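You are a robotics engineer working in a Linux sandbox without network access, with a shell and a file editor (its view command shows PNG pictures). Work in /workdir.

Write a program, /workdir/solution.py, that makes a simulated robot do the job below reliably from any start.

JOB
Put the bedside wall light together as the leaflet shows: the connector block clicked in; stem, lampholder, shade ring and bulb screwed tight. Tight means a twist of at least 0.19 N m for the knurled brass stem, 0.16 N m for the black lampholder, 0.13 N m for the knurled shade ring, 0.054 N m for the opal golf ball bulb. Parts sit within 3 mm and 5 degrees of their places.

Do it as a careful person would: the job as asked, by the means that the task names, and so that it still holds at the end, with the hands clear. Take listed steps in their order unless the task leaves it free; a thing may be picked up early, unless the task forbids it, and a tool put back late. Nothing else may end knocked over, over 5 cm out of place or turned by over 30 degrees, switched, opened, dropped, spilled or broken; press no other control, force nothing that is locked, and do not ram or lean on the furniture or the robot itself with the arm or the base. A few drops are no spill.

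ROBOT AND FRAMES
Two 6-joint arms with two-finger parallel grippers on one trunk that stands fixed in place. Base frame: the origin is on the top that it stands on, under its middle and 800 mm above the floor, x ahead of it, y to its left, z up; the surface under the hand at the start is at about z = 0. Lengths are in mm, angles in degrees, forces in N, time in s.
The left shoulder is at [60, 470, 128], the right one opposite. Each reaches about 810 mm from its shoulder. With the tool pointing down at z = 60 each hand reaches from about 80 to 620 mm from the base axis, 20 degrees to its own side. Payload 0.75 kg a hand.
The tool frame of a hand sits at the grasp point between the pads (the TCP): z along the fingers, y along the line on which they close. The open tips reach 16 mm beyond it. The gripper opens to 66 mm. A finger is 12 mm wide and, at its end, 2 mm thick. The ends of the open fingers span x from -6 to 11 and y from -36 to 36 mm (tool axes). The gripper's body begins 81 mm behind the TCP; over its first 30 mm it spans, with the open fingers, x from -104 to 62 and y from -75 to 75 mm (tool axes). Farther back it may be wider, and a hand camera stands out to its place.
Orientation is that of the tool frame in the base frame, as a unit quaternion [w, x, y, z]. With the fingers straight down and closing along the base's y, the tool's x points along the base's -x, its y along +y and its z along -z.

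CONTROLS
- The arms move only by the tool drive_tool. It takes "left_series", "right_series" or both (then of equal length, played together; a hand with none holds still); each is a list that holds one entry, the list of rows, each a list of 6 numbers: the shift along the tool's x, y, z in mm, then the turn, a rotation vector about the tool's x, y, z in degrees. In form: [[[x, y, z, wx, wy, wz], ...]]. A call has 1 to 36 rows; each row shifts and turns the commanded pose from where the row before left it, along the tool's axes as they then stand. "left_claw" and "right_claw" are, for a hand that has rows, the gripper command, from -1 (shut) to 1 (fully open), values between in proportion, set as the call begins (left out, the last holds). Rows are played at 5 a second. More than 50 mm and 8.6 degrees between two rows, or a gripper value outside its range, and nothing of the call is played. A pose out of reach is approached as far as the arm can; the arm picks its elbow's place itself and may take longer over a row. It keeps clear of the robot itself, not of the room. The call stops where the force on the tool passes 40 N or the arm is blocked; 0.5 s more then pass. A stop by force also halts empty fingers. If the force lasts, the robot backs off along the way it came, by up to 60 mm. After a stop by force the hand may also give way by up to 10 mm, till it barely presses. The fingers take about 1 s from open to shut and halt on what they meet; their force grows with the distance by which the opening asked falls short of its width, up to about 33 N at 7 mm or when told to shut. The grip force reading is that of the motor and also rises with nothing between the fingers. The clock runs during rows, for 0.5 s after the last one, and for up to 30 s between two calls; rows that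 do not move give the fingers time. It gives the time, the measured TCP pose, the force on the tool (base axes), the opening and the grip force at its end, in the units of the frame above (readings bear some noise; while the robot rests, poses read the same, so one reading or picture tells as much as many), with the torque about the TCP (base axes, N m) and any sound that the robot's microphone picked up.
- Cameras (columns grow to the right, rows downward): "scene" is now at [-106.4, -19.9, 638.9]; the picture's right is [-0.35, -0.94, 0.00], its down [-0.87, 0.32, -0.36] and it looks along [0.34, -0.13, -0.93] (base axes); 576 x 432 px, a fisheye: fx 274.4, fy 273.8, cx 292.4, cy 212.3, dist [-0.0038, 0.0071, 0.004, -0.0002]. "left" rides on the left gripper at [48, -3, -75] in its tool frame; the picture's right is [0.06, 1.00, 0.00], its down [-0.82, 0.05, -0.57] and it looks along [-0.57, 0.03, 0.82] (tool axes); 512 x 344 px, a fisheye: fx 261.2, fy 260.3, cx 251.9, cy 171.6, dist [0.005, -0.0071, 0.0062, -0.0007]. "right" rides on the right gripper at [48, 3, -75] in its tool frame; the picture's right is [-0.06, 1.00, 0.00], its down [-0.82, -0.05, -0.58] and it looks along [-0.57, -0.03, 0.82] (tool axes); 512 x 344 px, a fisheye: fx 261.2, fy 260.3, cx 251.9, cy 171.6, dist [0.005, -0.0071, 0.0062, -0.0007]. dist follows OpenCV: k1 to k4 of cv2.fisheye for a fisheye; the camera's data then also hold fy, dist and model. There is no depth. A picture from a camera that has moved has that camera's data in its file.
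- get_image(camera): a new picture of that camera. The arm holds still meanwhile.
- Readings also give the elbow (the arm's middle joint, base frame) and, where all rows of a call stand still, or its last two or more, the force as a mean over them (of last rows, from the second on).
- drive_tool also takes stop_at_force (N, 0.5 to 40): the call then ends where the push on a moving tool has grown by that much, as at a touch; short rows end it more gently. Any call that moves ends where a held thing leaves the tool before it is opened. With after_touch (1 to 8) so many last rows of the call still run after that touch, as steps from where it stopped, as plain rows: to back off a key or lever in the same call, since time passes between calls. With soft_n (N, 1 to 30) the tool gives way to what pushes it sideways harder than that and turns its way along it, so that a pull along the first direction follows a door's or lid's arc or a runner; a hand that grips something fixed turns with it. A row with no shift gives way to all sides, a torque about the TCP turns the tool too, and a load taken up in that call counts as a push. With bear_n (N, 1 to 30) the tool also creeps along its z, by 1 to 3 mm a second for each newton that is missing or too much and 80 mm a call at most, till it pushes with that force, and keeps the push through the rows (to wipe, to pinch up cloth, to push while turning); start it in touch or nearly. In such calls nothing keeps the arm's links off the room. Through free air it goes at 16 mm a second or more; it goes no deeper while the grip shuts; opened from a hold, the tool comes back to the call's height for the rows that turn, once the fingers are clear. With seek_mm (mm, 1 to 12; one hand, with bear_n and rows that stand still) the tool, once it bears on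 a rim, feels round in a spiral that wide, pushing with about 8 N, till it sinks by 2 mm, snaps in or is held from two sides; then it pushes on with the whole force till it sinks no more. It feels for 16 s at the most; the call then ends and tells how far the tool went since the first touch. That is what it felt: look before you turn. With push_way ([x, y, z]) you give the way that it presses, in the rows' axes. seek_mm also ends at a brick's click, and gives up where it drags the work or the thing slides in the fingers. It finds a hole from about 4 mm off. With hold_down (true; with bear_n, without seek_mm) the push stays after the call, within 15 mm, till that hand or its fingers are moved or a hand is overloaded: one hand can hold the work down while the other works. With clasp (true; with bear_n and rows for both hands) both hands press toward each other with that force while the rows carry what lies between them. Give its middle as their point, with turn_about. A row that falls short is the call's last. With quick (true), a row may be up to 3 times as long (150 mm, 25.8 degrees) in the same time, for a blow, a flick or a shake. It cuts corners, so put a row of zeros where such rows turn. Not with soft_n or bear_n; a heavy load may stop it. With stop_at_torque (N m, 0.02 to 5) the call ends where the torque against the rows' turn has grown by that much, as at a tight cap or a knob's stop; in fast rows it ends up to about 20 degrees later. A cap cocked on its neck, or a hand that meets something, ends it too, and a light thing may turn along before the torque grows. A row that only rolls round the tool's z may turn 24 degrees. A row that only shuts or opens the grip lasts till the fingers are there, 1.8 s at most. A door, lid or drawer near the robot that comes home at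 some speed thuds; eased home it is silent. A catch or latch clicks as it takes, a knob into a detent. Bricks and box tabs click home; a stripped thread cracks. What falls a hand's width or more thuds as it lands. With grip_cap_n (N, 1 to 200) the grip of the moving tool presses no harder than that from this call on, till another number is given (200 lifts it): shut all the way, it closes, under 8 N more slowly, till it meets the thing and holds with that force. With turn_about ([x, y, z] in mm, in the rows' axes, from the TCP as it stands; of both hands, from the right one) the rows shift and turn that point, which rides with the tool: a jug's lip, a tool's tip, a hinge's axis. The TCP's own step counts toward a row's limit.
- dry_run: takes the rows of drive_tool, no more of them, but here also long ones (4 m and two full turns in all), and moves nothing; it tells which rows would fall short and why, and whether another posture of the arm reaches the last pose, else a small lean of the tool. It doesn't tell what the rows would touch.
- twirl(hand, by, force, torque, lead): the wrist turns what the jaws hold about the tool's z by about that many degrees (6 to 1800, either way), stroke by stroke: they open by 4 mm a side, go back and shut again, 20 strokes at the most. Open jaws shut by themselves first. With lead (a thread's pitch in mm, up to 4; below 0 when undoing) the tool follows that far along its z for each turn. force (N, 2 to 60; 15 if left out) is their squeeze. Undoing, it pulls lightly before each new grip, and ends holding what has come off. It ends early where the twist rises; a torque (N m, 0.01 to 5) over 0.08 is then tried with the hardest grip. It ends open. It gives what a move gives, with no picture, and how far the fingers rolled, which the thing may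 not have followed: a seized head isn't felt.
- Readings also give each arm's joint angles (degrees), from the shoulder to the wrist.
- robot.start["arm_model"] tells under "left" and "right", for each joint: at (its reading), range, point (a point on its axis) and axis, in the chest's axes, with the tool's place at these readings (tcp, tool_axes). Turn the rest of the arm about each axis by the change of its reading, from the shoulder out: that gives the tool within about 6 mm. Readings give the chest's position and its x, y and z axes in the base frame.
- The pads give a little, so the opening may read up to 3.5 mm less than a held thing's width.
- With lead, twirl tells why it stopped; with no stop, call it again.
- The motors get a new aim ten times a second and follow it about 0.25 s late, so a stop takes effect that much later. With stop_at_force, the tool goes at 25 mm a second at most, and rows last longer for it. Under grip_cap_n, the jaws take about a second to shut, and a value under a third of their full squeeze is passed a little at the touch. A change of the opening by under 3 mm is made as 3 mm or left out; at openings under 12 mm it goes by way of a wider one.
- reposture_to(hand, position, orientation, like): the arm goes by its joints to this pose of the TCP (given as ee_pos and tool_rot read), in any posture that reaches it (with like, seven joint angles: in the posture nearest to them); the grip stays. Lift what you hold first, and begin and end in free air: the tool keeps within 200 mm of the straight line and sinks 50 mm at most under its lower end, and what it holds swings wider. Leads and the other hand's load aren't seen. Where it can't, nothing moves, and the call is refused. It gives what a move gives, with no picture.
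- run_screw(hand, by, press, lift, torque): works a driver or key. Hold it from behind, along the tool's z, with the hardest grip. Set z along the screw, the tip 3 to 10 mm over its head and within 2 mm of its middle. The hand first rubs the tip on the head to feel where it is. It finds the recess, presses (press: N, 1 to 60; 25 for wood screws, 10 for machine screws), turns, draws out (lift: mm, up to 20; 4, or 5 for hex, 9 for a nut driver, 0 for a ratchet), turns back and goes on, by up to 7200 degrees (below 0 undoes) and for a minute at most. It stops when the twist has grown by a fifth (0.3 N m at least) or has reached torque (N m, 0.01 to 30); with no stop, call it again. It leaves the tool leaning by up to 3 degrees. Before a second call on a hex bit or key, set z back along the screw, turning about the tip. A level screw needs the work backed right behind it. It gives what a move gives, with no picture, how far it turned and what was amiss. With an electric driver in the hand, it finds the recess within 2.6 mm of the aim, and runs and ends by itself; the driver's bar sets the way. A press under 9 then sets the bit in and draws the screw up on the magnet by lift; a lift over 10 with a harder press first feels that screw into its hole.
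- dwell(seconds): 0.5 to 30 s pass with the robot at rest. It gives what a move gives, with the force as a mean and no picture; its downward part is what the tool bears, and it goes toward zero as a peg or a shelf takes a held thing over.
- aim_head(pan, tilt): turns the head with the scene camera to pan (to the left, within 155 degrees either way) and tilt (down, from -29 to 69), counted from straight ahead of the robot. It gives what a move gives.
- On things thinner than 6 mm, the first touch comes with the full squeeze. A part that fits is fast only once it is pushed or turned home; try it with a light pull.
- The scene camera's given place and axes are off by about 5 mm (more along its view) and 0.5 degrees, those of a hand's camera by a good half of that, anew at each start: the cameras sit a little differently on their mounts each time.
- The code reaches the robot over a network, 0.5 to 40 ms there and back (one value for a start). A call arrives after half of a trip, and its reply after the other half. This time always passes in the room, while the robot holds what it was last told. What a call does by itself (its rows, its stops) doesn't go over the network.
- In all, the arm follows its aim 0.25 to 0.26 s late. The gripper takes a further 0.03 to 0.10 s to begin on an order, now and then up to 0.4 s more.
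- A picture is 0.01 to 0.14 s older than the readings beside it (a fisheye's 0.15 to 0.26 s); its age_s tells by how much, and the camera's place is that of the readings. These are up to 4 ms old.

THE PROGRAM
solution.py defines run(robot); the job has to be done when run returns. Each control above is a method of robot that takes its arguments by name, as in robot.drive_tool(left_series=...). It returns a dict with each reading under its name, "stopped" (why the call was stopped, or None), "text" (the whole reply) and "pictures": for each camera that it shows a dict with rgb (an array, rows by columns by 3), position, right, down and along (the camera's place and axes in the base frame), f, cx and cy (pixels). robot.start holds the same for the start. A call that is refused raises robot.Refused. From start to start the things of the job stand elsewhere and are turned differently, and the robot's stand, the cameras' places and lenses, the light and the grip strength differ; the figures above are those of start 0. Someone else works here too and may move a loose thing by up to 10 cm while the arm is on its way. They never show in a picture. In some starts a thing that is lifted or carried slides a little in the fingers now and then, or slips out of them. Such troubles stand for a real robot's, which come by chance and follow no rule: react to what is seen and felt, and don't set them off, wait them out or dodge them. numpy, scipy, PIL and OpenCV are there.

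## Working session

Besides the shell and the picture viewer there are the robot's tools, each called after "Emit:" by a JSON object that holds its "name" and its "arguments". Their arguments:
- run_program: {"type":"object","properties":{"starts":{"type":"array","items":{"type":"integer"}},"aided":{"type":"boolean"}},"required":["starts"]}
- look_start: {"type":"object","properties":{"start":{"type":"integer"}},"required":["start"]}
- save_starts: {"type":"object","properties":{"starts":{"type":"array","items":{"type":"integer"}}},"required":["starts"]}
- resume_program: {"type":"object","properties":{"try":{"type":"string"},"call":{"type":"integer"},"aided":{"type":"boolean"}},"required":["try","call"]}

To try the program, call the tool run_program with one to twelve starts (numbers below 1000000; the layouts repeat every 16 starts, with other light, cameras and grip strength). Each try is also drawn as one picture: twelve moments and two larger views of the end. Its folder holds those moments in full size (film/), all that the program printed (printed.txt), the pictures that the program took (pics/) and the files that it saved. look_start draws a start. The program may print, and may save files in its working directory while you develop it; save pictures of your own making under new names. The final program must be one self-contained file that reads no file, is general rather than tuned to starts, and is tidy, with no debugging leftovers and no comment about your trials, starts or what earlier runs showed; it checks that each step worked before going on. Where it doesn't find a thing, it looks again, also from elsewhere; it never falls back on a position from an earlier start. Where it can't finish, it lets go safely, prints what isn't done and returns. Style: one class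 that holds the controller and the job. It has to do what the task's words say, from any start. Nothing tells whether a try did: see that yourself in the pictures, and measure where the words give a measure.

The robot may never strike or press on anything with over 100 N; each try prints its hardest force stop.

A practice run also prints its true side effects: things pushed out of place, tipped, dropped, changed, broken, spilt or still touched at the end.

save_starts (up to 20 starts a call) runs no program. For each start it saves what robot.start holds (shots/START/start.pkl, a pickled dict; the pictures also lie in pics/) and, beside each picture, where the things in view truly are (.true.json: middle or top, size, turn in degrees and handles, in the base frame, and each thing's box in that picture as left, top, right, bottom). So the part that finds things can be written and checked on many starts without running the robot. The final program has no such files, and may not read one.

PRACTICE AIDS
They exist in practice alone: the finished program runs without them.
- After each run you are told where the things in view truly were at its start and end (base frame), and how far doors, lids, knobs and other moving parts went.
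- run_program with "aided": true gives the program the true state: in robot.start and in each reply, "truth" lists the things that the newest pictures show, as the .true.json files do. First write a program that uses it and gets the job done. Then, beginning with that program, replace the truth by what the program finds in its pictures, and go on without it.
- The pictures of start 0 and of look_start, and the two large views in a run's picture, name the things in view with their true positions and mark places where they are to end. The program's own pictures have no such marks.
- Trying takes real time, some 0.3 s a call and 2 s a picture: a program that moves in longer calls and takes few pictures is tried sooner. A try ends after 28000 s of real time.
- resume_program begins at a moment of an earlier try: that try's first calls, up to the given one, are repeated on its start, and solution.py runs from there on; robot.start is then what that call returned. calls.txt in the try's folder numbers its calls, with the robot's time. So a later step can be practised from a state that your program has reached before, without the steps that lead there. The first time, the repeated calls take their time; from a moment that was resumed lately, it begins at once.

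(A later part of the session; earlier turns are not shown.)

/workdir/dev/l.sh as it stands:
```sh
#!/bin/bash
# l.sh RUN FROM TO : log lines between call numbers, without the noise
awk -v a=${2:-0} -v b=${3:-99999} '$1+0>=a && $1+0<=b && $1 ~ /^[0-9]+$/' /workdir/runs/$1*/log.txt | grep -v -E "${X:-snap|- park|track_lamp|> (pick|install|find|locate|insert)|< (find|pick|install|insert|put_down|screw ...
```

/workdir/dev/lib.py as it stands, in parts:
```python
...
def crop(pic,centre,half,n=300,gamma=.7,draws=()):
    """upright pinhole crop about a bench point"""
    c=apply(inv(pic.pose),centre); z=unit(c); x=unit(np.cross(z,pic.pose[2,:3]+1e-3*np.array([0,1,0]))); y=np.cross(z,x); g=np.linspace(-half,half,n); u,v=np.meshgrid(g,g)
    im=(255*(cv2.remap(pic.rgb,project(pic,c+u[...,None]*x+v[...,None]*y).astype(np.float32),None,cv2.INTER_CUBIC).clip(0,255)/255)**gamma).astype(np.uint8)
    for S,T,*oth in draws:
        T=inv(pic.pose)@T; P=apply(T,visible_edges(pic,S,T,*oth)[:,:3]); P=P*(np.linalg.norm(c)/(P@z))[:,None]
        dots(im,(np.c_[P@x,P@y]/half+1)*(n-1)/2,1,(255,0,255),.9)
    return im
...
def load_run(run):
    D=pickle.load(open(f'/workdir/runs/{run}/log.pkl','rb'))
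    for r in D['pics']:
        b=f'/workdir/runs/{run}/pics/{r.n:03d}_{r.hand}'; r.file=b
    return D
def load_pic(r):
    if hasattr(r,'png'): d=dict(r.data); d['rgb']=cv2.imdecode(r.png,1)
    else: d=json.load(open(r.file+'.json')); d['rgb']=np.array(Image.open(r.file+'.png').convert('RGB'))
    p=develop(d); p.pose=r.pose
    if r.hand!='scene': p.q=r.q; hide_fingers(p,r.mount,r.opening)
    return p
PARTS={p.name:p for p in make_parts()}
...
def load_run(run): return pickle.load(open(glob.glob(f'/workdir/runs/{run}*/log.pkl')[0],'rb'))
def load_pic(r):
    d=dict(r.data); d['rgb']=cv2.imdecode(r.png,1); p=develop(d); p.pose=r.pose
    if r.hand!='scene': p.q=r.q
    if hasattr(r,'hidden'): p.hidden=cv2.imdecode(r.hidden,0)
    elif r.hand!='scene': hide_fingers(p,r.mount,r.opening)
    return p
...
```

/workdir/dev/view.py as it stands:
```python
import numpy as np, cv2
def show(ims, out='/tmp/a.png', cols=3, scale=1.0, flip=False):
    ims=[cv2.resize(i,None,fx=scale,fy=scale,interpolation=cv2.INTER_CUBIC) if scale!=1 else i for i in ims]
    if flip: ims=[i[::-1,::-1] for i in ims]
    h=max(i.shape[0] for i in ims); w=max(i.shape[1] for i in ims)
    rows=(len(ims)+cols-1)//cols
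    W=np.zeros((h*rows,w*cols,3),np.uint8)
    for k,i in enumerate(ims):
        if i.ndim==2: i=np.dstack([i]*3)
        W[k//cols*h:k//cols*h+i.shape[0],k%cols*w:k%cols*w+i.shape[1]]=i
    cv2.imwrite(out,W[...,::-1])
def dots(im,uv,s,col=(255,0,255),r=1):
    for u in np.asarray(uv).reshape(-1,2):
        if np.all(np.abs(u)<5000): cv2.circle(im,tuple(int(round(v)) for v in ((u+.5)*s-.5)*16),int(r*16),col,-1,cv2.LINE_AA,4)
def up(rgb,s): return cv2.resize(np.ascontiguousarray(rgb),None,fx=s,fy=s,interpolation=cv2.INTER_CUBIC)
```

```bash
cd /workdir && cat dev/devbase.py; cat dev/lib.py; cat dev/bias.py
```

```text
import pickle, time, traceback, base64, zlib, sys
np.set_printoptions(precision=1, suppress=True, linewidth=250, floatmode='fixed')
CHECKPOINT = None
class Spy:
    def __init__(s, robot):
        s.r = robot; s.start = robot.start; s.Refused = robot.Refused; s.calls = []; s.truth = {}; s.fresh = set(); s.see(robot.start); s.base = 0; s.dev = None
    def see(s, r):
        t = r.get('truth') or []
        t = t['things'] if isinstance(t, dict) else t
        if t and r.get('pictures'): s.fresh = {x['name'] for x in t}
        for x in t: s.truth[x['name']] = x
    def __getattr__(s, name):
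        def call(**k):
            try: r = getattr(s.r, name)(**k)
            except s.Refused as e:
                s.dev.say('REFUSED', name, e); s.calls.append((name, k, {'refused': str(e)})); raise
            s.see(r)
            if name == 'get_image': s.last = r['pictures'][k['camera']]
            s.calls.append((name, k, {a: b for a, b in r.items() if a not in ('pictures', 'truth')}))
            if r.get('stopped') or r.get('heard'): s.dev.say('!!', r.get('stopped'), '|', r.get('heard'))
            return r
        return call
    def true(s, word):
        return ([v for k, v in s.truth.items() if k.endswith(word)] + [None])[0]
WORD = {'brass cover': 'cover', 'lampholder': 'black lampholder', 'shade ring': 'ring', 'shade': 'dish shade'}
def brief(v):
    if isinstance(v, np.ndarray) and v.shape == (4, 4): return '<%s t%.1f h%.0f>' % (v[:3, 3], tilt_of(v), heading(v[:3, 2] if 10 < tilt_of(v) < 170 else v[:3, 0]))
    if isinstance(v, Record):
        if hasattr(v, 'side'): return v.hand
        if hasattr(v, 'name'): return v.name
        if hasattr(v, 'share'): return 'fit(%.2f of %d x%s%s)' % (v.share, v.count, v.x[:6], ' score %.2f' % v.score if hasattr(v, 'score') else '')
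        if hasattr(v, 'final'): return 'move(%s %s tilt %d w %d final %s %s -> %s)' % (v.part.name, v.arm.hand, v.hold.tilt, v.hold.width, v.final, brief(v.start), brief(v.end))
        return 'rec'
    if isinstance(v, (float, np.floating)): return '%.1f' % v
    if isinstance(v, (tuple, list)): return '(' + ','.join(brief(x) for x in v[:4]) + ')'
    return str(v)[:80]
LOGGED = 'make_room find_bench learn_arms track_lamp survey locate find measure_held watch choose_move confirm pick carry hover lower release withdraw put_down insert press click_in stroke tighten regrip reach_thread screw install inspect recover fit park shut'.split()
LOGGED += [n for n in 'finish examine'.split() if hasattr(Fitter, n)]
class Dev(Fitter):
    def __init__(s, robot):
        s.spy = Spy(robot); s.spy.dev = s; s.pics = []; s.out = open('log.txt', 'w'); s.depth = 0; s.marks = {}; s.t0 = time.process_time()
        if CHECKPOINT:
            c = pickle.loads(zlib.decompress(base64.b64decode(CHECKPOINT))); now = robot.start; s.spy.start = c['start']; Fitter.__init__(s, s.spy); s.spy.base = c['n']; s.spy.truth = dict(c['truth'], **s.spy.truth)
            for a, d in zip(s.arms, c['arms']): vars(a).update(d); a.held = a.held and [p for p in s.parts if p.name == a.held][0]
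            for p, d in zip(s.parts, c['parts']): vars(p).update(d)
            s.parts[0].seat[1, 3] = c['clip']; s.scenery = KEEP_OUT + [(BENCH + FIXTURES, np.eye(4))]; s.landmarks = ([BENCH[1:]] + [p.landmarks for p in s.parts if p.fitted])[-1]; [vars(p).update(pose=p.seat) for p in s.parts if p.fitted and p.thread]; s.note(now); s.resumed = True
        else: Fitter.__init__(s, s.spy); s.resumed = False
        for name in LOGGED:
            if hasattr(s, name): setattr(s, name, s.wrap(name, getattr(s, name)))
    def n(s): return s.spy.base + len(s.spy.calls)
    fails = 5
    def recover(s, move):
        s.fails -= 1; Fitter.recover(s, move)
        if s.fails <= 0: s.mark('stop'); raise RuntimeError('dev: too many setbacks')
    def say(s, *a): print('%4d %4.0f' % (s.n(), s.reply['time']), ' ' * s.depth + ' '.join(str(x) for x in a), file=s.out, flush=True)
    def mark(s, tag):
        start = dict(s.spy.start); start['pictures'] = {k: dict(v, rgb=v['rgb'][:8, :8]) for k, v in start['pictures'].items()}
        s.marks[s.n()] = dict(tag=tag, n=s.n(), start=start, truth=dict(s.spy.truth), clip=s.parts[0].seat[1, 3],
                              arms=[dict(vars(a), held=a.held and a.held.name) for a in s.arms], parts=[{k: getattr(p, k) for k in ('pose', 'leads', 'fitted', 'secured')} for p in s.parts])
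        s.marks[s.n()] = pickle.loads(pickle.dumps(s.marks[s.n()])); s.say('== MARK', tag)
    def wrap(s, name, f):
        def g(*a, **k):
            if name == 'park' and a[0].parked: return f(*a, **k)
            if name in ('find', 'inspect'): s.mark(name + ' ' + a[0].name)
            big = name in ('find_bench learn_arms locate find pick put_down insert click_in screw install inspect recover fit reach_thread track_lamp'.split())
            if big: s.say('>', name, *[brief(x) for x in a])
            s.depth += 1; t = time.process_time()
            try: r = f(*a, **k)
            except RuntimeError as e:
                s.depth -= 1
                if not hasattr(e, 'told'): e.told = 1; s.say('XX', name, e, *[s.state(x) for x in a if hasattr(x, 'side')])
                raise
            s.depth -= 1; extra = [s.state(x) for x in a if hasattr(x, 'side')] if name not in ('park', 'track_lamp') else []
            if name in ('locate', 'inspect', 'confirm', 'regrip'): extra += [s.versus(x) for x in a if hasattr(x, 'name')]
            if name in ('measure_held', 'watch'): extra = [s.versus(a[0].held), 'grip', brief(a[0].grip)]
            if name == 'survey': extra = ['\n' + ' ' * 14 + s.versus(p) + ' leads %d' % len(p.leads or ()) for p in s.parts if not p.fitted]
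            if name == 'learn_arms': extra = ['\n   %s %d %s' % (x.hand, len(x.sightings), x.faults) for x in s.arms] + ['clip', s.parts[0].seat[1, 3]]
            if name == 'find_bench': extra = [brief(inv(s.arms[0].base))]
            t = time.process_time() - t
            s.say('<' if big else '-', name, '' if r is None else brief(r), *extra, 'cpu %.0f' % t if t > 3 else ''); return r
        return g
    def bench(s):
        t = s.spy.true('pattress')
        return t and shift(*t['centre'][:2]) @ turn(z=wrap(t['yaw'] + 90, 180))
    def true(s, part):
        t = s.spy.true(WORD.get(part.name, part.name))
        return t and s.bench() is not None and (apply(inv(s.bench()), t['centre']), t['yaw'], t['tilt'], t['name'] in s.spy.fresh)
    def versus(s, part):
        t = s.true(part)
        if part.pose is None: return '%s: unknown; true %s' % (part.name, t and t[0])
        m = apply(part.pose, part.middle); text = '%s: mine %s t%.1f' % (part.name, m, tilt_of(part.pose))
        return text + (' ERR%s %s t%d y%d' % ('' if t[3] else '(stale)', m - t[0], t[2], t[1]) if t else '')
    def state(s, arm):
        T = s.tool(arm); extra = ''
        if arm.held: H = T @ arm.grip; extra = ' foot %s t%.1f' % (H[:3, 3], tilt_of(H))
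        return '[%s %s t%.0f r%.0f%s o%.1f F%s tw%.2f]' % (arm.hand[0], T[:3, 3], 180 - tilt_of(T), arm.sense * arm.q[5], extra, arm.opening, arm.force, arm.twist)
    def keep(s, p, arm):
        s.pics.append(Record(png=cv2.imencode('.png', s.spy.last['rgb'])[1], data={k: v for k, v in s.spy.last.items() if k != 'rgb'}, n=s.n(), hand=arm.hand if arm else 'scene', pose=p.pose,
                             hidden=cv2.imencode('.png', p.hidden)[1], poses={x.name: x.pose for x in s.parts}, truth=dict(s.spy.truth), fresh=set(s.spy.fresh), fitted=[x.name for x in s.parts if x.fitted],
                             **(dict(q=p.q, opening=arm.opening, mount=true_mount(arm), held=arm.held and arm.held.name, grip=arm.grip, sighted=arm.sighted, sightings=len(arm.sightings)) if arm else {})))
    def snap(s, arm):
        k = len(arm.sightings); p = Fitter.snap(s, arm); s.keep(p, arm)
        s.say('. snap', arm.hand, p.pose[:3, 3], 'SIGHT' if len(arm.sightings) > k else '', 'sd', np.round(np.sqrt(np.diag(arm.doubt)[12:14]), 1), arm.faults[12:14], arm.sighted); return p
    def fit_part(s, part, pictures, T, spread, *a):
        f = Fitter.fit_part(s, part, pictures, T, spread, *a)
        if spread[0] <= 2: s.say('  fit', part.name, brief(T), '->', brief(f.pose), '%.2f of %d' % (f.share, f.count))
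        return f
    def roll(s, arm, angle, pace, **k):
        r = Fitter.roll(s, arm, angle, pace, **k)
        if pace < 5: s.say('  roll to %.1f at %.1f tw %.2f' % (angle, arm.sense * arm.q[5], arm.twist))
        return r
    def send(s, arm, *a, **k):
        r = Fitter.send(s, arm, *a, **k)
        if sys._getframe(1).f_code.co_name == 'press': s.say('  push', s.state(arm))
        return r
    def overview(s):
        p = Fitter.overview(s); s.keep(p, None); return p
    def save(s): pickle.dump(dict(pics=s.pics, calls=s.spy.calls, marks=s.marks, base=s.spy.base), open('log.pkl', 'wb'))
    def find_bench(s):
        if not s.resumed: Fitter.find_bench(s)
    def learn_arms(s):
        if not s.resumed: Fitter.learn_arms(s)
    def survey(s):
        if s.resumed and not s.spy.calls and not s.marks: return
        Fitter.survey(s)
    def fit(s, part):
        if part.fitted: return
        if s.parts.index(part) >= s.upto: s.mark('stop'); raise RuntimeError('dev stop')
        Fitter.fit(s, part); s.save()
    upto = 99
def run(robot):
    d = Dev(robot)
    try: main(d)
    except Exception: d.say(traceback.format_exc()); print(traceback.format_exc()[-600:])
    d.say('cpu', time.process_time() - d.t0); d.save()
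def main(d): d.work()
import sys, pickle, glob, json, time
sys.path.insert(0,'/workdir/dev')
open('/tmp/all.py','w').write(''.join(open(f).read() for f in sorted(glob.glob('/workdir/src/[a-y]_*.py'))))
exec(compile(open('/tmp/all.py').read(),'/tmp/all.py','exec'))
from view import *
np.set_printoptions(precision=2,suppress=True,linewidth=170)
def draw(im,pic,solids,T,s,others=(),col=(255,0,255),r=.8):
    e=visible_edges(pic,solids,T,others)
    if len(e): dots(im,project(pic,apply(T,e[:,:3])),s,col,r)
def qmat(q): return Rotation.from_quat([q[1],q[2],q[3],q[0]]).as_matrix()
def fit_dims(make,d,items,iters=6,spread=(10,10,10,4,4,4),reach=3,prior=3.,verbose=True,basis=None):
    """items: list of [pic,T,others]; T is refined in place within spread. make(d)->solids"""
    d=np.array(d,float); d0=d.copy(); n=len(d); spread=np.array(spread,float)
    for it in range(iters):
        S=make(d); H=np.eye(n)/prior**2; g=(d0-d)/prior**2; sh=[]
        Sd=[make(d+1e-3*k) for k in np.eye(n)]
        for item in items:
            pic,T,oth=item
            f=fit_edges([(pic,S,lambda x:T@twist(x),oth)],spread,reaches=(reach,2)); T=item[1]=T@twist(f.x); sh.append(f.share)
            eye=inv(T)[:3,3]; e=np.vstack([s.edges(eye) for s in S]); P=apply(T,e[:,:3])
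            ok=shown(pic,project(pic,P))&in_sight(P,[(S,T)]+list(oth))
            E=[np.vstack([s.edges(eye) for s in SS]) for SS in Sd]
            if any(len(x)!=len(e) for x in E) or ok.sum()<8: continue
            e=e[ok]; at,nn=marks(pic,move_edges(T,e)); o,c=find_edges(pic,at,nn,e[:,9:],reach)
            A=np.array([np.sum((project(pic,apply(T,x[ok,:3]))-at)*nn,1)*1e3 for x in E]+[np.sum((project(pic,apply(T@twist(x),e[:,:3]))-at)*nn,1)*100 for x in .01*np.eye(6)]).T
            w=c/(1+(o/(reach/2))**2)**2*(np.abs(A).max(1)<30); M=A.T@(A*w[:,None]); v=A.T@(w*o); K=M[:n,n:]@np.linalg.inv(M[n:,n:]+np.diag(spread**-2))
            H+=M[:n,:n]-K@M[n:,:n]; g+=v[:n]-K@v[n:]
        d=d+np.linalg.solve(H,g)
    if verbose: print(d,'sd',np.sqrt(np.diag(np.linalg.inv(H))),'share',np.mean(sh).round(2),np.min(sh).round(2))
    return d
def crop(pic,centre,half,n=300,gamma=.7,draws=()):
    """upright pinhole crop about a bench point"""
    c=apply(inv(pic.pose),centre); z=unit(c); x=unit(np.cross(z,pic.pose[2,:3]+1e-3*np.array([0,1,0]))); y=np.cross(z,x); g=np.linspace(-half,half,n); u,v=np.meshgrid(g,g)
    im=(255*(cv2.remap(pic.rgb,project(pic,c+u[...,None]*x+v[...,None]*y).astype(np.float32),None,cv2.INTER_CUBIC).clip(0,255)/255)**gamma).astype(np.uint8)
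    for S,T,*oth in draws:
        T=inv(pic.pose)@T; P=apply(T,visible_edges(pic,S,T,*oth)[:,:3]); P=P*(np.linalg.norm(c)/(P@z))[:,None]
        dots(im,(np.c_[P@x,P@y]/half+1)*(n-1)/2,1,(255,0,255),.9)
    return im
def fit_shape(make,d,groups,iters=8,reach=3,prior=2.,spread=(5,5,5,4,4,4)):
    """groups: [T_bench, pictures]; shared dims d"""
    d=np.array(d,float)+.013; d0=d.copy(); n=len(d); spread=np.array(spread,float)
    for it in range(iters):
        S=make(d); H=np.eye(n)/prior**2; g=(d0-d)/prior**2; sh=[]; Sd=[make(d+1e-3*k) for k in np.eye(n)]
        for item in groups:
            T0=item[0]
            f=fit_edges([(p,S,lambda x,p=p:inv(p.pose)@T0@twist(x),()) for p in item[1]],spread,reaches=(reach,2) if it else (8,6,4,3)); item[0]=T0@twist(f.x); sh.append(f.share)
            M=np.zeros((n+6,n+6)); v=np.zeros(n+6)
            for pic in item[1]:
                T=inv(pic.pose)@item[0]; eye=inv(T)[:3,3]; e=np.vstack([s.edges(eye) for s in S]); P=apply(T,e[:,:3])
                ok=shown(pic,project(pic,P))&in_sight(P,[(S,T)]); E=[np.vstack([s.edges(eye) for s in SS]) for SS in Sd]
                if any(len(x)!=len(e) for x in E) or ok.sum()<8: continue
                e=e[ok]; at,nn=marks(pic,move_edges(T,e)); o,c=find_edges(pic,at,nn,e[:,9:],reach)
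                A=np.array([np.sum((project(pic,apply(T,x[ok,:3]))-at)*nn,1)*1e3 for x in E]+[np.sum((project(pic,apply(T@twist(x),e[:,:3]))-at)*nn,1)*100 for x in .01*np.eye(6)]).T
                w=c/(1+(o/(reach/2))**2)**2*(np.abs(A).max(1)<30); M+=A.T@(A*w[:,None]); v+=A.T@(w*o)
            K=M[:n,n:]@np.linalg.inv(M[n:,n:]+np.diag(spread**-2)); H+=M[:n,:n]-K@M[n:,:n]; g+=v[:n]-K@v[n:]
        d=d+np.linalg.solve(H,g)
    print(d,'sd',np.sqrt(np.diag(np.linalg.inv(H))),'share',np.round(sh,2))
    for T,_ in groups: print('   at',T[:3,3],'tilt %.1f'%angle_between(T[:3,2],UP),'head %.0f'%heading(T[:3,2]))
    return d
from PIL import Image
def load_run(run):
    D=pickle.load(open(f'/workdir/runs/{run}/log.pkl','rb'))
    for r in D['pics']:
        b=f'/workdir/runs/{run}/pics/{r.n:03d}_{r.hand}'; r.file=b
    return D
def load_pic(r):
    if hasattr(r,'png'): d=dict(r.data); d['rgb']=cv2.imdecode(r.png,1)
    else: d=json.load(open(r.file+'.json')); d['rgb']=np.array(Image.open(r.file+'.png').convert('RGB'))
    p=develop(d); p.pose=r.pose
    if r.hand!='scene': p.q=r.q; hide_fingers(p,r.mount,r.opening)
    return p
PARTS={p.name:p for p in make_parts()}
def overlay(r,names=None,s=1.5,gamma=.6):
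    p=load_pic(r); im=up((255*(p.rgb/255)**gamma).astype(np.uint8),s)
    for n,T in r.poses.items():
        if T is not None and (names is None or n in names): draw(im,p,PARTS[n].solids,inv(p.pose)@T,s)
    cv2.drawContours(im,[(c*s).astype(np.int32) for c in cv2.findContours(p.hidden,1,1)[0]],-1,(0,255,0),1)
    im=np.ascontiguousarray(im[::-1,::-1]) if r.hand!='scene' else im; cv2.putText(im,str(r.n),(5,20),0,.6,(255,255,0),2); return im
def load_run(run): return pickle.load(open(glob.glob(f'/workdir/runs/{run}*/log.pkl')[0],'rb'))
def load_pic(r):
    d=dict(r.data); d['rgb']=cv2.imdecode(r.png,1); p=develop(d); p.pose=r.pose
    if r.hand!='scene': p.q=r.q
    if hasattr(r,'hidden'): p.hidden=cv2.imdecode(r.hidden,0)
    elif r.hand!='scene': hide_fingers(p,r.mount,r.opening)
    return p
def offline(D,n):
    c=D['marks'][n]; s=Fitter(Record(start=c['start'],Refused=KeyError))
    for a,d in zip(s.arms,c['arms']): vars(a).update(d); a.held=a.held and [p for p in s.parts if p.name==a.held][0]
    for p,d in zip(s.parts,c['parts']): vars(p).update(d)
    s.parts[0].seat[1,3]=c['clip']; s.scenery=KEEP_OUT+[(BENCH+FIXTURES,np.eye(4))]; s.landmarks=([BENCH[1:]]+[p.landmarks for p in s.parts if p.fitted])[-1]; return s
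def pic_at(D,n): return [r for r in D['pics'] if r.n==n][0]
import re,glob,sys,collections,numpy as np
np.set_printoptions(precision=2,suppress=True)
A=collections.defaultdict(list)
for pat in sys.argv[1:]:
  for f in glob.glob(f'/workdir/runs/{pat}*/log.txt'):
    for l in open(f):
        m=re.search(r'< (locate|inspect) True (.*?): mine \[(.*?)\] t([\d.]+) ERR \[(.*?)\] t(\d+)',l)
        if m: A[(m[1],m[2],'up' if int(m[6])<20 else 'ly')].append([float(x) for x in m[5].split()]+[float(m[4])-int(m[6]),float(m[3].split()[2])])
for k in sorted(A):
    a=np.array(A[k]); print(k,len(a),'med',np.median(a,0),'mad*1.5',1.5*np.median(abs(a-np.median(a,0)),0),'max',abs(a[:,:4]).max(0))
```

```bash
cd /workdir && cat src/b_vision.py | sed -n 1,275p
```

```text
# ------------------------------------------------------------------ solids

# How an edge shows: weights of the fall, from inside to outside, of the
# brightness, the redness and the yellowness, and of any step in brightness.
OAK = (0., 1.6, .6, 0.)
STEEL = (0., -1.6, -.6, 0.)
BRASS = (0., 0., 1., .25)
BLACK = (-1., 2., 0., 0.)
METAL = (0., 0., 0., 1.5)
HOLE = (0., 0., -1., .25)
WHITE = (1., 0., 0., 0.)
DARK = (-1., 0., 0., 0.)
OPAL = (.4, 0., 0., 1.6)
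ORANGE = (0., 1., .4, 0.)
LEVER = (1., -1., 0., 0.)
MAT = (-.4, -2., -1., 0.)
CREASE = (0., 0., 0., 1.)
NONE = (0., 0., 0., 0.)


def edge_rows(points, tangents, outward, look):
    """A row for each point of an edge: its place, tangent, outward direction and look."""
    rows = np.empty((len(points), 13))
    rows[:, :3], rows[:, 3:6], rows[:, 6:9], rows[:, 9:] = points, tangents, outward, look
    return rows


def move_edges(T, edges):
    R = T[:3, :3].T
    return np.hstack([edges[:, :3] @ R + T[:3, 3], edges[:, 3:6] @ R, edges[:, 6:9] @ R, edges[:, 9:]])


def box(low, high, look=NONE, crease=NONE, step=4., fillet=0.):
    """A box between two corners, its edges rounded by the fillet."""
    low, high = np.array(low, float), np.array(high, float)
    middle, half = (low + high) / 2, (high - low) / 2

    def distance(p):
        over = np.abs(p - middle) - half + fillet
        return np.linalg.norm(np.maximum(over, 0), axis=-1) + np.minimum(over.max(-1), 0) - fillet

    def contains(p):
        return np.all(np.abs(p - middle) < half - .15 - .35 * fillet, -1)

    def edges(eye):
        rows, axes, ends = [np.zeros((0, 13))], np.eye(3), {-1: low + fillet, 1: high - fillet}
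        for (i, j, k), a, b in product(((0, 1, 2), (1, 2, 0), (2, 0, 1)), (-1, 1), (-1, 1)):
            faces = int(a * (eye[j] - ends[a][j]) > 0) + int(b * (eye[k] - ends[b][k]) > 0)
            shows = (NONE, look, crease)[faces]
            if any(shows):
                run = np.linspace(ends[-1][i], ends[1][i], int(2 * (half[i] - fillet) / step + .01) + 2)
                foot, out = ends[a][j] * axes[j] + ends[b][k] * axes[k], a * axes[j] + b * axes[k]
                side = unit((eye - foot)[k] * axes[j] - (eye - foot)[j] * axes[k])
                foot = foot + fillet * (side * np.sign(side @ out) if faces == 1 else unit(out))
                rows.append(edge_rows(run[1:-1, None] * axes[i] + foot, axes[i], out, shows))
        return np.vstack(rows)

    def skin(spacing):
        grid = np.stack(np.meshgrid(*(np.linspace(a, b, int((b - a) / spacing) + 2) for a, b in zip(low, high))), -1)
        return grid[np.any((grid == low) | (grid == high), -1)]

    return Record(middle=middle, radius=np.linalg.norm(half), distance=distance, contains=contains, edges=edges, skin=skin)


def lathed(outline, look=NONE, crease=NONE, step=3., rims=None):
    """A body turned about z from an outline of (radius, z), anticlockwise.

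    rims may give a corner of the outline its own looks, as an outer edge and as a crease;
    a crease's outside is the side that comes first in the outline.
    """
    outline = np.array(outline, float)
    sides = np.roll(outline, -1, 0) - outline
    normals = unit(sides)[:, ::-1] * (1, -1)
    low, (width, top) = outline[:, 1].min(), outline.max(0)
    grid = np.zeros((int(10 * (top - low)) + 11, int(10 * width) + 6), np.uint8)
    cv2.fillPoly(grid, [np.rint(10 * (outline - (0, low - .5))).astype(np.int32)], 1)
    grid = cv2.erode(grid, np.ones((5, 5), np.uint8)) > 0

    def distance(p):
        flat = np.stack([np.hypot(p[..., 0], p[..., 1]), p[..., 2]], -1)[..., None, :] - outline
        run = np.clip(np.sum(flat * sides, -1) / np.sum(sides ** 2, -1), 0, 1)
        return np.linalg.norm(flat - run[..., None] * sides, axis=-1).min(-1) * np.where(contains(p), -1, 1)

    def contains(p):
        row = np.clip(10 * (p[..., 2] - low + .5), 0, grid.shape[0] - 1).astype(int)
        column = np.minimum(10 * np.hypot(p[..., 0], p[..., 1]), grid.shape[1] - 1).astype(int)
        return grid[row, column]

    def edges(eye):
        rows = []
        away, bearing = np.hypot(eye[0], eye[1]) + 1e-6, np.arctan2(eye[1], eye[0])
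        for i, (r, z) in enumerate(outline):
            n0, n1, side = normals[i - 1], normals[i], sides[i]
            if r > 0:
                a = np.linspace(0, 2 * np.pi, max(12, int(2 * np.pi * r / step)), endpoint=False)
                out = np.c_[np.cos(a), np.sin(a), 0 * a]
                faces = sum((n[0] * (out @ eye - r) + n[1] * (eye[2] - z) > 0).astype(int) for n in (n0, n1))
                convex = n0[0] * n1[1] - n0[1] * n1[0] > 0
                n = np.where(faces[:, None] == 2, (n0 + n1)[::-1] * (1, -1), n0 + n1)
                looks = (rims or {}).get(i, (look if convex else NONE, crease if n0 @ n1 < .8 else NONE))
                rows.append(edge_rows(r * out + z * UP, out[:, [1, 0, 2]] * (-1, 1, 0), n[:, :1] * out + n[:, 1:] * UP,
                                      np.array((NONE,) + looks)[faces]))
            cosine = (r - n1[1] / n1[0] * (eye[2] - z)) / away if n1[0] > .1 else 2
            for way in (-1, 1) if abs(cosine) < 1 else ():
                a = bearing + way * np.arccos(cosine)
                frame = np.array([[np.cos(a), np.sin(a), 0], UP])
                run = np.linspace(0, 1, int(np.linalg.norm(side) / step + .01) + 2)[1:-1, None]
                rows.append(edge_rows((outline[i] + run * side) @ frame, unit(side) @ frame, n1 @ frame, look))
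        rows = np.vstack(rows)
        rows = rows[np.any(rows[:, 9:], 1)]
        beside = rows[:, :3] + .8 * unit(rows[:, 6:9])
        behind = beside[:, None] + unit(beside - eye)[:, None] * np.arange(1, 45, 1.5)[:, None]
        return rows[~(np.all(rows[:, 9:] == look, 1) & contains(behind).any(1))]

    def skin(spacing):
        return np.array([(r * np.cos(a), r * np.sin(a), z) for corner, side in zip(outline, sides)
                         for r, z in np.linspace(corner, corner + side, int(np.linalg.norm(side) / spacing) + 1, False)
                         for a in np.linspace(0, 2 * np.pi, 4 * int(1.6 * r / spacing) + 4, False)])

    return Record(middle=np.array([0, 0, (low + top) / 2]), radius=np.hypot(width, (top - low) / 2),
                  distance=distance, contains=contains, edges=edges, skin=skin)


def in_sight(points, bodies):
    """Which points the camera sees past the bodies, each given as (solids, pose in the camera's frame)."""
    seen = np.ones(len(points), bool)
    rays, far = unit(points), np.linalg.norm(points, axis=1)
    spread = np.linspace(0, 1, 70) ** 1.5
    for solids, T in bodies:
        for solid in solids:
            middle = apply(T, solid.middle)
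            closest = rays @ middle
            half = np.sqrt(np.clip(solid.radius ** 2 - middle @ middle + closest ** 2, 0, None))
            near, end = np.maximum(closest - half, 0), np.minimum(closest + half, far - .5)
            test = np.flatnonzero(seen & (end > near))
            if len(test):
                depth = end[test, None] - spread * (end - near)[test, None]
                seen[test] = ~solid.contains(apply(inv(T), rays[test, None] * depth[..., None])).any(1)
    return seen


# ---------------------------------------------------------------- pictures

def develop(data):
    """A fisheye picture with its lens, split into brightness, redness and yellowness."""
    axes = np.array([data['right'], data['down'], data['along']], float).T
    rgb = cv2.GaussianBlur(data['rgb'].astype(np.float32), (0, 0), .6)
    r, g, b = cv2.split(np.log(cv2.GaussianBlur(rgb, (0, 0), .5) + 10))
    return Record(focal=np.array([data['f'], data['fy']]), centre=np.array([data['cx'], data['cy']]),
                  dist=np.array(data['dist']), given=pose(data['position'], nearest_rotation(axes)),
                  rgb=rgb, tones=np.dstack([(r + g + b) / 3, r - g, g - b]),
                  size=np.array(r.shape[::-1]), hidden=np.zeros(r.shape, np.uint8))


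def stretch(picture, angle):
    a, k = angle * angle, picture.dist
    return 1 + a * (k[0] + a * (k[1] + a * (k[2] + a * k[3])))


def project(picture, points):
    """Pixels of points that are given in the camera's frame."""
    radius = np.hypot(points[..., 0], points[..., 1]) + 1e-9
    angle = np.minimum(np.arctan2(radius, points[..., 2]), 1.6)
    scale = angle * stretch(picture, angle) / radius
    return points[..., :2] * scale[..., None] * picture.focal + picture.centre


def rays_of(picture, pixels):
    m = (np.asarray(pixels, float) - picture.centre) / picture.focal
    angle = radius = np.hypot(m[..., 0], m[..., 1]) + 1e-9
    for _ in range(5):
        angle = radius / stretch(picture, angle)
    return np.concatenate([m * (np.sin(angle) / radius)[..., None], np.cos(angle)[..., None]], -1)


def sample(image, pixels):
    grid = pixels.reshape(len(pixels), -1, 2).astype(np.float32)
    values = cv2.remap(image, grid, None, cv2.INTER_LINEAR, borderMode=cv2.BORDER_REPLICATE)
    return values.reshape(pixels.shape[:-1] + image.shape[2:])


def shown(picture, pixels):
    """Which pixels lie in the picture and are not hidden by the robot."""
    inside = np.all((pixels > 3) & (pixels < picture.size - 4), -1)
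    inside &= np.linalg.norm((pixels - picture.centre) / picture.focal, axis=-1) < 1.03
    at = np.clip(np.rint(pixels).astype(int), 0, picture.size - 1)
    return inside & (picture.hidden[at[..., 1], at[..., 0]] == 0)


def marks(picture, edges):
    """Pixels and outward normals of edges that are given in the camera's frame."""
    at = project(picture, edges[:, :3])
    normal = unit(project(picture, edges[:, :3] + .1 * edges[:, 3:6]) - at)[:, ::-1] * (1, -1)
    outward = project(picture, edges[:, :3] + .1 * edges[:, 6:9]) - at
    return at, normal * np.where(np.sum(normal * outward, 1) < 0, -1, 1)[:, None]


def profiles(image, at, normal, steps):
    along = normal[:, ::-1] * (1, -1)
    line = at[:, None] + steps[None, :, None] * normal[:, None]
    return sum(sample(image, line + side * along[:, None]) for side in (-1.3, 0, 1.3)) / 3


def response(fall, look):
    return np.sum(fall * look[..., :3], -1) + np.abs(fall[..., 0]) * look[..., 3]


def find_edges(picture, at, normal, look, reach):
    """How far along each normal its edge lies, and how clearly it shows."""
    steps = np.arange(-reach - 1.5, reach + 1.75, .5)
    tones = profiles(picture.tones, at, normal, steps)
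    strength = response(tones[:, :-4] - tones[:, 4:], look[:, None])
    steps, before, here, after = steps[3:-3], strength[:, :-2], strength[:, 1:-1], strength[:, 2:]
    peaks = np.where((here >= before) & (here > after), here, 0)
    best = np.argmax(np.sqrt(np.clip(peaks, 0, .5)) * np.exp(-.5 * (steps / reach) ** 2), 1)
    pick = np.arange(len(at)), best
    bend = np.minimum(before[pick] - 2 * here[pick] + after[pick], -1e-6)
    offset = steps[best] + np.clip(.25 * (before[pick] - after[pick]) / bend, -.5, .5)
    steps = np.arange(-2.5, 2.75, .5)
    colours = profiles(picture.rgb, at + offset[:, None] * normal, normal, steps)
    slope = np.sum(np.diff(colours, axis=1) * unit(colours[:, -1] - colours[:, 0])[:, None], -1)
    slope = np.clip(slope, 0, None) ** 2 + 1e-6
    offset += np.clip(slope @ (steps[1:] - .25) / slope.sum(1), -1, 1)
    return offset, np.clip((peaks[pick] - .03) / .12, 0, 1)


def visible_edges(picture, solids, T, others=()):
    """The edges of a body that show in the picture, in the body's frame; T is its pose in the camera's."""
    edges = np.vstack([solid.edges(inv(T)[:3, 3]) for solid in solids])
    edges = edges[shown(picture, project(picture, apply(T, edges[:, :3])))]
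    return edges[in_sight(apply(T, edges[:, :3]), [(solids, T)] + list(others))]


def fit_edges(sights, spread, reaches=(8, 5, 3, 2, 2), x=None):
    """Fits bodies to the edges in pictures.

    A sight is (picture, solids, place, others): place(x) is the pose of the solids in the
    camera's frame and others are the bodies that may hide them.  The unknowns x are
    expected near zero, within spread.  Support counts the points that lie on an edge.
    """
    spread = np.asarray(spread, float)
    x = np.zeros(len(spread)) if x is None else np.array(x, float)
    for reach in reaches:
        slopes, offsets, weights = [np.zeros((0, len(x)))], [np.zeros(0)], [np.zeros(0)]
        for picture, solids, place, others in sights:
            T = place(x)
            edges = visible_edges(picture, solids, T, others)
            if len(edges):
                at, normal = marks(picture, move_edges(T, edges))
                offset, clear = find_edges(picture, at, normal, edges[:, 9:], reach)
                nudged = np.array([apply(place(x + d), edges[:, :3]) for d in .01 * np.eye(len(x))])
                slopes.append(100 * np.sum((project(picture, nudged) - at) * normal, -1).T)
                offsets.append(offset)
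                weights.append(clear)
        A, b, clear = np.vstack(slopes), np.concatenate(offsets), np.concatenate(weights)
        step = np.zeros(len(x))
        for width in reach * np.array([1., .7, .5, .4, .4, .4]):
            w = clear / (1 + ((b - A @ step) / width) ** 2) ** 2
            evidence = A.T @ (A * w[:, None])
            step = np.linalg.solve(evidence + np.diag(spread ** -2.), A.T @ (w * b) - x / spread ** 2)
        x = x + step
    support = np.sum(clear * np.exp(-.5 * ((b - A @ step) / .8) ** 2))
    return Record(x=x, evidence=evidence, support=support, count=len(b), share=support / max(len(b), 1),
                  merit=support - .3 * len(b))


def edge_scores(picture, edges, poses, blur=1.5):
    """How well a body's edges lie on the picture's at each of several poses close to each other."""
    normal = marks(picture, move_edges(poses[len(poses) // 2], edges))[1]
    at = project(picture, np.einsum('kij,nj->kni', poses[:, :3, :3], edges[:, :3]) + poses[:, None, :3, 3])
    tones = cv2.GaussianBlur(picture.tones, (0, 0), blur)
    fall = sample(tones, at - 1.5 * blur * normal) - sample(tones, at + 1.5 * blur * normal)
    return np.mean(np.tanh(response(fall, edges[:, 9:]) / .3) * shown(picture, at), 1)
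```

```bash
cd /workdir && grep -h -E "fit lampholder|< inspect .* lampholder" runs/028_*/log.txt | sed -E 's/ +/ /g' | cut -c1-150 | awk '{print}' | grep -E "inspect" | head -30; python3 - <<'E'
import pickle
D=pickle.load(open('/workdir/runs/028_start24/log.pkl','rb')) if False else None
E
python3 -c "
exec(open('/workdir/dev/lib.py').read())
D=load_run('028_start24')
for n in (645,661,675,678,690,700):
    r=[r for r in D['pics'] if r.n>=n][0]
    print(r.n,r.hand,[(k[-12:],v['centre'],v['yaw'],v['tilt'],v.get('size')) for k,v in r.truth.items() if k in r.fresh and ('pattress' in k or 'lampholder' in k)])
"
```

```text
 466 936 < inspect True lampholder: mine [ 1.2 -1.4 127.2] t2.0 ERR [ 1.2 -1.4 3.2] t0 y147 
 507 1007 < inspect True lampholder: mine [ 1.6 -0.7 127.6] t0.8 ERR [ 1.6 -0.7 3.6] t0 y146 
 535 1061 < inspect False lampholder: mine [ 0.0 0.0 127.6] t0.0 ERR [0.0 0.0 3.6] t0 y144 
 566 1127 < inspect True lampholder: mine [ -1.8 0.1 126.4] t0.8 ERR [-1.8 0.1 2.4] t0 y144 
 601 1193 < inspect True lampholder: mine [ 0.7 -3.3 127.1] t1.2 ERR [ 0.7 -3.3 3.1] t0 y143 
 641 1263 < inspect True lampholder: mine [ 1.4 -1.4 127.5] t2.2 ERR [ 1.4 -1.4 3.5] t0 y144 
 678 1326 < inspect False lampholder: mine [ 0.0 0.0 127.5] t0.0 ERR [0.0 0.0 3.5] t0 y144 
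 700 1377 < inspect False lampholder: unknown; true [ 0.0 0.0 124.0] 
 763 1508 < inspect False lampholder: unknown; true [ -8.0 2.0 129.0] 
 820 1631 < inspect False lampholder: unknown; true [ 0.0 -0.0 132.0] 
 871 1742 < inspect False lampholder: unknown; true [ 0.0 -0.0 132.0] 
 388 772 < inspect True lampholder: mine [ -1.7 0.7 126.0] t0.6 ERR [-1.7 0.7 2.0] t0 y-53 
 415 820 < inspect True lampholder: mine [ -1.2 0.7 125.6] t0.7 ERR [-1.2 0.7 1.6] t0 y-54 
 355 760 < inspect True lampholder: mine [ -0.0 0.4 125.0] t1.1 ERR [-0.0 0.4 1.0] t0 y-161 
 356 769 < inspect True lampholder: mine [ -0.5 0.7 126.1] t0.6 ERR [-0.5 0.7 2.1] t0 y-39 
 360 763 < inspect True lampholder: mine [ -0.4 0.4 125.2] t0.7 ERR [-0.4 0.4 1.2] t0 y-101 
 352 758 < inspect True lampholder: mine [ -0.3 -0.3 125.9] t0.6 ERR [-0.3 -0.3 1.9] t0 y138 
 386 792 < inspect True lampholder: mine [ -0.4 0.2 125.3] t0.9 ERR [-0.4 0.2 1.3] t0 y-54 
 369 777 < inspect True lampholder: mine [ -0.7 -0.3 125.9] t1.2 ERR [-0.7 -0.3 1.9] t0 y27 
653 left [('mpholder cup', [311.0, 40.0, 104.0], -112.0, 0, [44.0, 44.0, 16.0]), ('k lampholder', [312.0, 40.0, 124.0], 144.0, 0, [40.0, 40.0, 50.0]), ('ght pattress', [312.0, 40.0, 40.0], -90.0, 0, [160.0, 90.0, 56.0])]
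661 left [('mpholder cup', [311.0, 39.0, 104.0], -112.0, 0, [44.0, 44.0, 16.0]), ('k lampholder', [311.0, 39.0, 124.0], 144.0, 0, [40.0, 40.0, 50.0]), ('ght pattress', [311.0, 39.0, 40.0], -89.0, 0, [160.0, 90.0, 56.0])]
676 left [('mpholder cup', [310.0, 40.0, 104.0], -112.0, 0, [44.0, 44.0, 16.0]), ('k lampholder', [311.0, 39.0, 124.0], 144.0, 0, [40.0, 40.0, 50.0]), ('ght pattress', [311.0, 39.0, 40.0], -90.0, 0, [160.0, 90.0, 56.0])]
678 left [('mpholder cup', [310.0, 40.0, 104.0], -112.0, 0, [44.0, 44.0, 16.0]), ('k lampholder', [311.0, 39.0, 124.0], 144.0, 0, [40.0, 40.0, 50.0]), ('ght pattress', [311.0, 39.0, 40.0], -90.0, 0, [160.0, 90.0, 56.0])]
691 right [('mpholder cup', [310.0, 40.0, 104.0], -112.0, 0, [44.0, 44.0, 16.0]), ('k lampholder', [311.0, 39.0, 124.0], 144.0, 0, [40.0, 40.0, 50.0]), ('ght pattress', [311.0, 39.0, 40.0], -90.0, 0, [160.0, 90.0, 56.0])]
700 left [('mpholder cup', [310.0, 40.0, 104.0], -112.0, 0, [44.0, 44.0, 16.0]), ('k lampholder', [311.0, 39.0, 124.0], 144.0, 0, [40.0, 40.0, 50.0]), ('ght pattress', [311.0, 39.0, 40.0], -90.0, 0, [160.0, 90.0, 56.0])]
```

```bash
cd /workdir && X='NOTHING' W=170 dev/l.sh 028_start24 672 790 | grep -v "fit lampholder" | head -90; python3 -c "
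exec(open('/workdir/dev/lib.py').read())
D=load_run('028_start24')
last=None
for r in D['pics']:
    if r.n>670:
        v=[(k[-8:],v['centre'],v['yaw'],v['tilt']) for k,v in r.truth.items() if k in r.fresh and ('pattress' in k )]
        if v and v!=last: print(r.n,r.hand,v); last=v
"
```

```text
 672 1315 - withdraw [l [-3.1 -0.0 203.8] t1 r-164 o65.7 F[-2.7 5.0 -1.3] tw-0.01] 
 672 1315 < screw [l [-3.1 -0.0 203.8] t1 r-164 o65.7 F[-2.7 5.0 -1.3] tw-0.01] 
 672 1315 == MARK inspect lampholder
 672 1315 > inspect lampholder
 674 1318 . snap left [-94.8 5.8 243.4] SIGHT sd [3.0 2.0] [15.0 -4.9] False
 674 1318 > track_lamp left
 676 1320 . snap left [-25.1 45.0 199.9] SIGHT sd [3.0 1.9] [15.3 -5.6] True
 676 1320 < track_lamp 
 678 1326 . snap left [-61.2 100.2 220.0] sd [3.0 1.9] [15.3 -5.6] True
 678 1326 < inspect False lampholder: mine [0.0 0.0 127.5] t0.0 ERR [0.0 0.0 3.5] t0 y144 
 678 1326 == MARK find lampholder
 678 1326 > find lampholder
 679 1329 - park 
 680 1329 - survey 
 680 1329 > locate lampholder [63.5 9.1 36.9]
 682 1336 . snap left [30.0 31.1 184.2] SIGHT sd [3.0 1.9] [15.3 -5.6] True
 682 1336 < locate False lampholder: mine [63.5 9.1 36.9] t0.1 ERR [63.5 9.1 -87.1] t0 y144 
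 682 1336 > locate lampholder [-126.4 -147.8 36.9]
 683 1340 - park 
 685 1343 . snap right [-148.6 -184.3 182.8] SIGHT sd [3.6 2.6] [14.8 -0.2] False
 687 1350 . snap right [-79.8 -137.2 189.1] sd [3.6 2.6] [14.8 -0.2] False
 689 1354 . snap right [-111.6 -253.6 147.3] sd [3.6 2.6] [14.8 -0.2] False
 691 1359 . snap right [-156.8 -164.1 189.8] sd [3.6 2.6] [14.8 -0.2] False
 691 1359 < locate False lampholder: mine [-119.2 -156.5 43.8] t13.3 ERR [-119.2 -156.5 -80.2] t0 y144 
 691 1359 > locate lampholder [-39.4 -35.4 30.2]
 693 1362 . snap right [-76.8 -55.2 178.7] sd [3.6 2.6] [14.8 -0.2] False
 694 1367 - park 
 696 1371 . snap left [43.9 115.2 182.0] SIGHT sd [3.0 1.9] [15.4 -6.1] True
 696 1371 < locate False lampholder: mine [63.4 78.8 36.9] t180.0 ERR [63.4 78.8 -87.1] t0 y144 
 696 1371 == MARK inspect lampholder
 696 1371 > inspect lampholder
 698 1374 . snap left [-75.4 86.7 222.0] sd [3.0 1.9] [15.4 -6.1] True
 700 1377 . snap left [-77.7 4.9 255.8] SIGHT sd [3.0 1.9] [15.3 -6.0] True
 700 1377 < inspect False lampholder: unknown; true [0.0 0.0 124.0] 
 701 1382 - park 
 703 1386 . snap right [1.5 -465.3 258.2] sd [3.6 2.6] [14.8 -0.2] False
 705 1389 . snap right [-158.7 -466.7 257.9] sd [3.6 2.6] [14.8 -0.2] False
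 707 1392 . snap right [8.1 -352.4 261.2] sd [3.6 2.6] [14.8 -0.2] False
 709 1395 . snap right [-126.2 -378.4 259.5] sd [3.6 2.6] [14.8 -0.2] False
 709 1395 > locate lampholder [68.4 223.3 30.1]
 710 1398 - park 
 712 1401 . snap left [33.0 244.7 176.1] sd [3.0 1.9] [15.3 -6.0] True
 712 1401 < locate False lampholder: unknown; true [0.0 0.0 124.0] 
 713 1405 - park 
 715 1409 . snap right [9.5 -190.2 259.4] SIGHT sd [3.6 2.3] [15.0 -0.0] True
 715 1409 > locate lampholder [-17.5 115.6 40.1]
 716 1412 - park 
 718 1416 . snap left [-36.8 152.7 186.7] SIGHT sd [3.0 1.9] [15.2 -6.2] True
 718 1416 < locate False lampholder: unknown; true [0.0 0.0 124.0] 
 719 1419 - park 
 721 1422 . snap right [-127.3 -218.0 259.5] sd [3.6 2.3] [15.0 -0.0] True
 721 1422 > locate lampholder [125.4 212.5 30.3]
 722 1425 - park 
 724 1429 . snap left [29.7 265.8 135.6] sd [3.0 1.9] [15.2 -6.2] True
 724 1429 < locate False lampholder: unknown; true [0.0 0.0 124.0] 
 726 1433 . snap left [35.2 57.5 262.1] SIGHT sd [3.0 1.9] [15.2 -6.2] True
 726 1433 > locate lampholder [-22.8 -40.2 78.6]
 728 1436 . snap left [-38.6 -4.3 224.5] SIGHT sd [3.0 1.9] [15.4 -6.2] True
 730 1441 . snap left [97.4 -8.8 169.6] sd [3.0 1.9] [15.4 -6.2] True
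 730 1441 < locate False lampholder: unknown; true [0.0 0.0 124.0] 
 732 1444 . snap left [-26.2 0.3 257.1] SIGHT sd [3.0 1.9] [15.2 -5.9] True
 734 1447 . snap left [127.2 194.4 257.0] sd [3.0 1.9] [15.2 -5.9] True
 734 1447 > locate lampholder [-149.0 -225.2 18.6]
 735 1451 - park 
 737 1454 . snap right [-169.9 -262.9 165.2] sd [3.6 2.3] [15.0 -0.0] True
 737 1454 < locate False lampholder: unknown; true [0.0 0.0 124.0] 
 738 1457 - park 
 740 1459 . snap left [-124.7 217.4 257.1] sd [3.0 1.9] [15.2 -5.9] True
 742 1463 . snap left [2.8 307.8 258.1] sd [3.0 1.9] [15.2 -5.9] True
 744 1466 . snap left [-147.0 341.4 259.4] sd [3.0 1.9] [15.2 -5.9] True
 744 1466 XX find it is nowhere to be seen
 744 1466 > recover move(lampholder left tilt 0 w 27 final True <[-101.8 -47.9 14.4] t0.5 h-75> -> <[0.0 0.0 99.0] t0.0 h-60>)
 744 1466 < recover 
 744 1466 == MARK find lampholder
 744 1466 > find lampholder
 745 1469 - park 
 746 1469 - survey 
 746 1469 > locate lampholder [65.2 8.8 36.9]
 748 1475 . snap left [31.6 29.0 183.6] SIGHT sd [3.0 1.9] [15.1 -5.9] True
 750 1478 . snap left [-38.2 -35.4 231.2] sd [3.0 1.9] [15.1 -5.9] True
 750 1478 < locate False lampholder: mine [65.2 8.8 36.9] t0.1 ERR [70.2 8.8 -90.1] t4 y143 
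 750 1478 > locate lampholder [-126.4 -148.3 36.9]
 751 1483 - park 
 753 1486 . snap right [-148.9 -186.0 184.0] sd [3.6 2.3] [15.0 -0.0] True
 755 1492 . snap right [-78.6 -136.3 188.5] sd [3.6 2.3] [15.0 -0.0] True
 757 1497 . snap right [-114.7 -252.6 144.1] sd [3.6 2.3] [15.0 -0.0] True
 759 1502 . snap right [-156.1 -164.2 189.2] sd [3.6 2.3] [15.0 -0.0] True
 759 1502 < locate False lampholder: mine [-118.6 -156.8 44.1] t13.8 ERR [-110.6 -158.8 -84.9] t5 y143 
 759 1502 == MARK inspect lampholder
 759 1502 > inspect lampholder
674 left [('pattress', [311.0, 39.0, 40.0], -90.0, 0)]
728 left [('pattress', [310.0, 39.0, 41.0], -90.0, 1)]
730 left [('pattress', [312.0, 40.0, 40.0], -90.0, 0)]
750 left [('pattress', [308.0, 38.0, 43.0], -90.0, 4)]
753 right [('pattress', [313.0, 38.0, 45.0], -90.0, 5)]
778 left [('pattress', [323.0, 35.0, 46.0], -97.0, 8)]
780 left [('pattress', [322.0, 35.0, 46.0], -97.0, 8)]
782 left [('pattress', [346.0, 21.0, 48.0], -118.0, 1)]
785 right [('pattress', [346.0, 21.0, 48.0], -118.0, 0)]
```

```bash
cd /workdir && cat > /tmp/v.py <<'E'
exec(open('/workdir/dev/lib.py').read())
P=PARTS['lampholder']
ims=[]
for run,ns in (('028_start24',(464,466,641,674,678,700)),('028_start25',(386,388)),('028_start26',(413,415)),('028_start27',(353,355))):
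    D=load_run(run)
    for n in ns:
        r=[r for r in D['pics'] if r.n>=n][0]; p=load_pic(r)
        ims.append(crop(p,np.array([0,0,118.]),42,n=330,gamma=.55,draws=[(P.solids,P.seat)]))
show(ims,cols=4)
E
python3 /tmp/v.py
```

```text
(no output)
```

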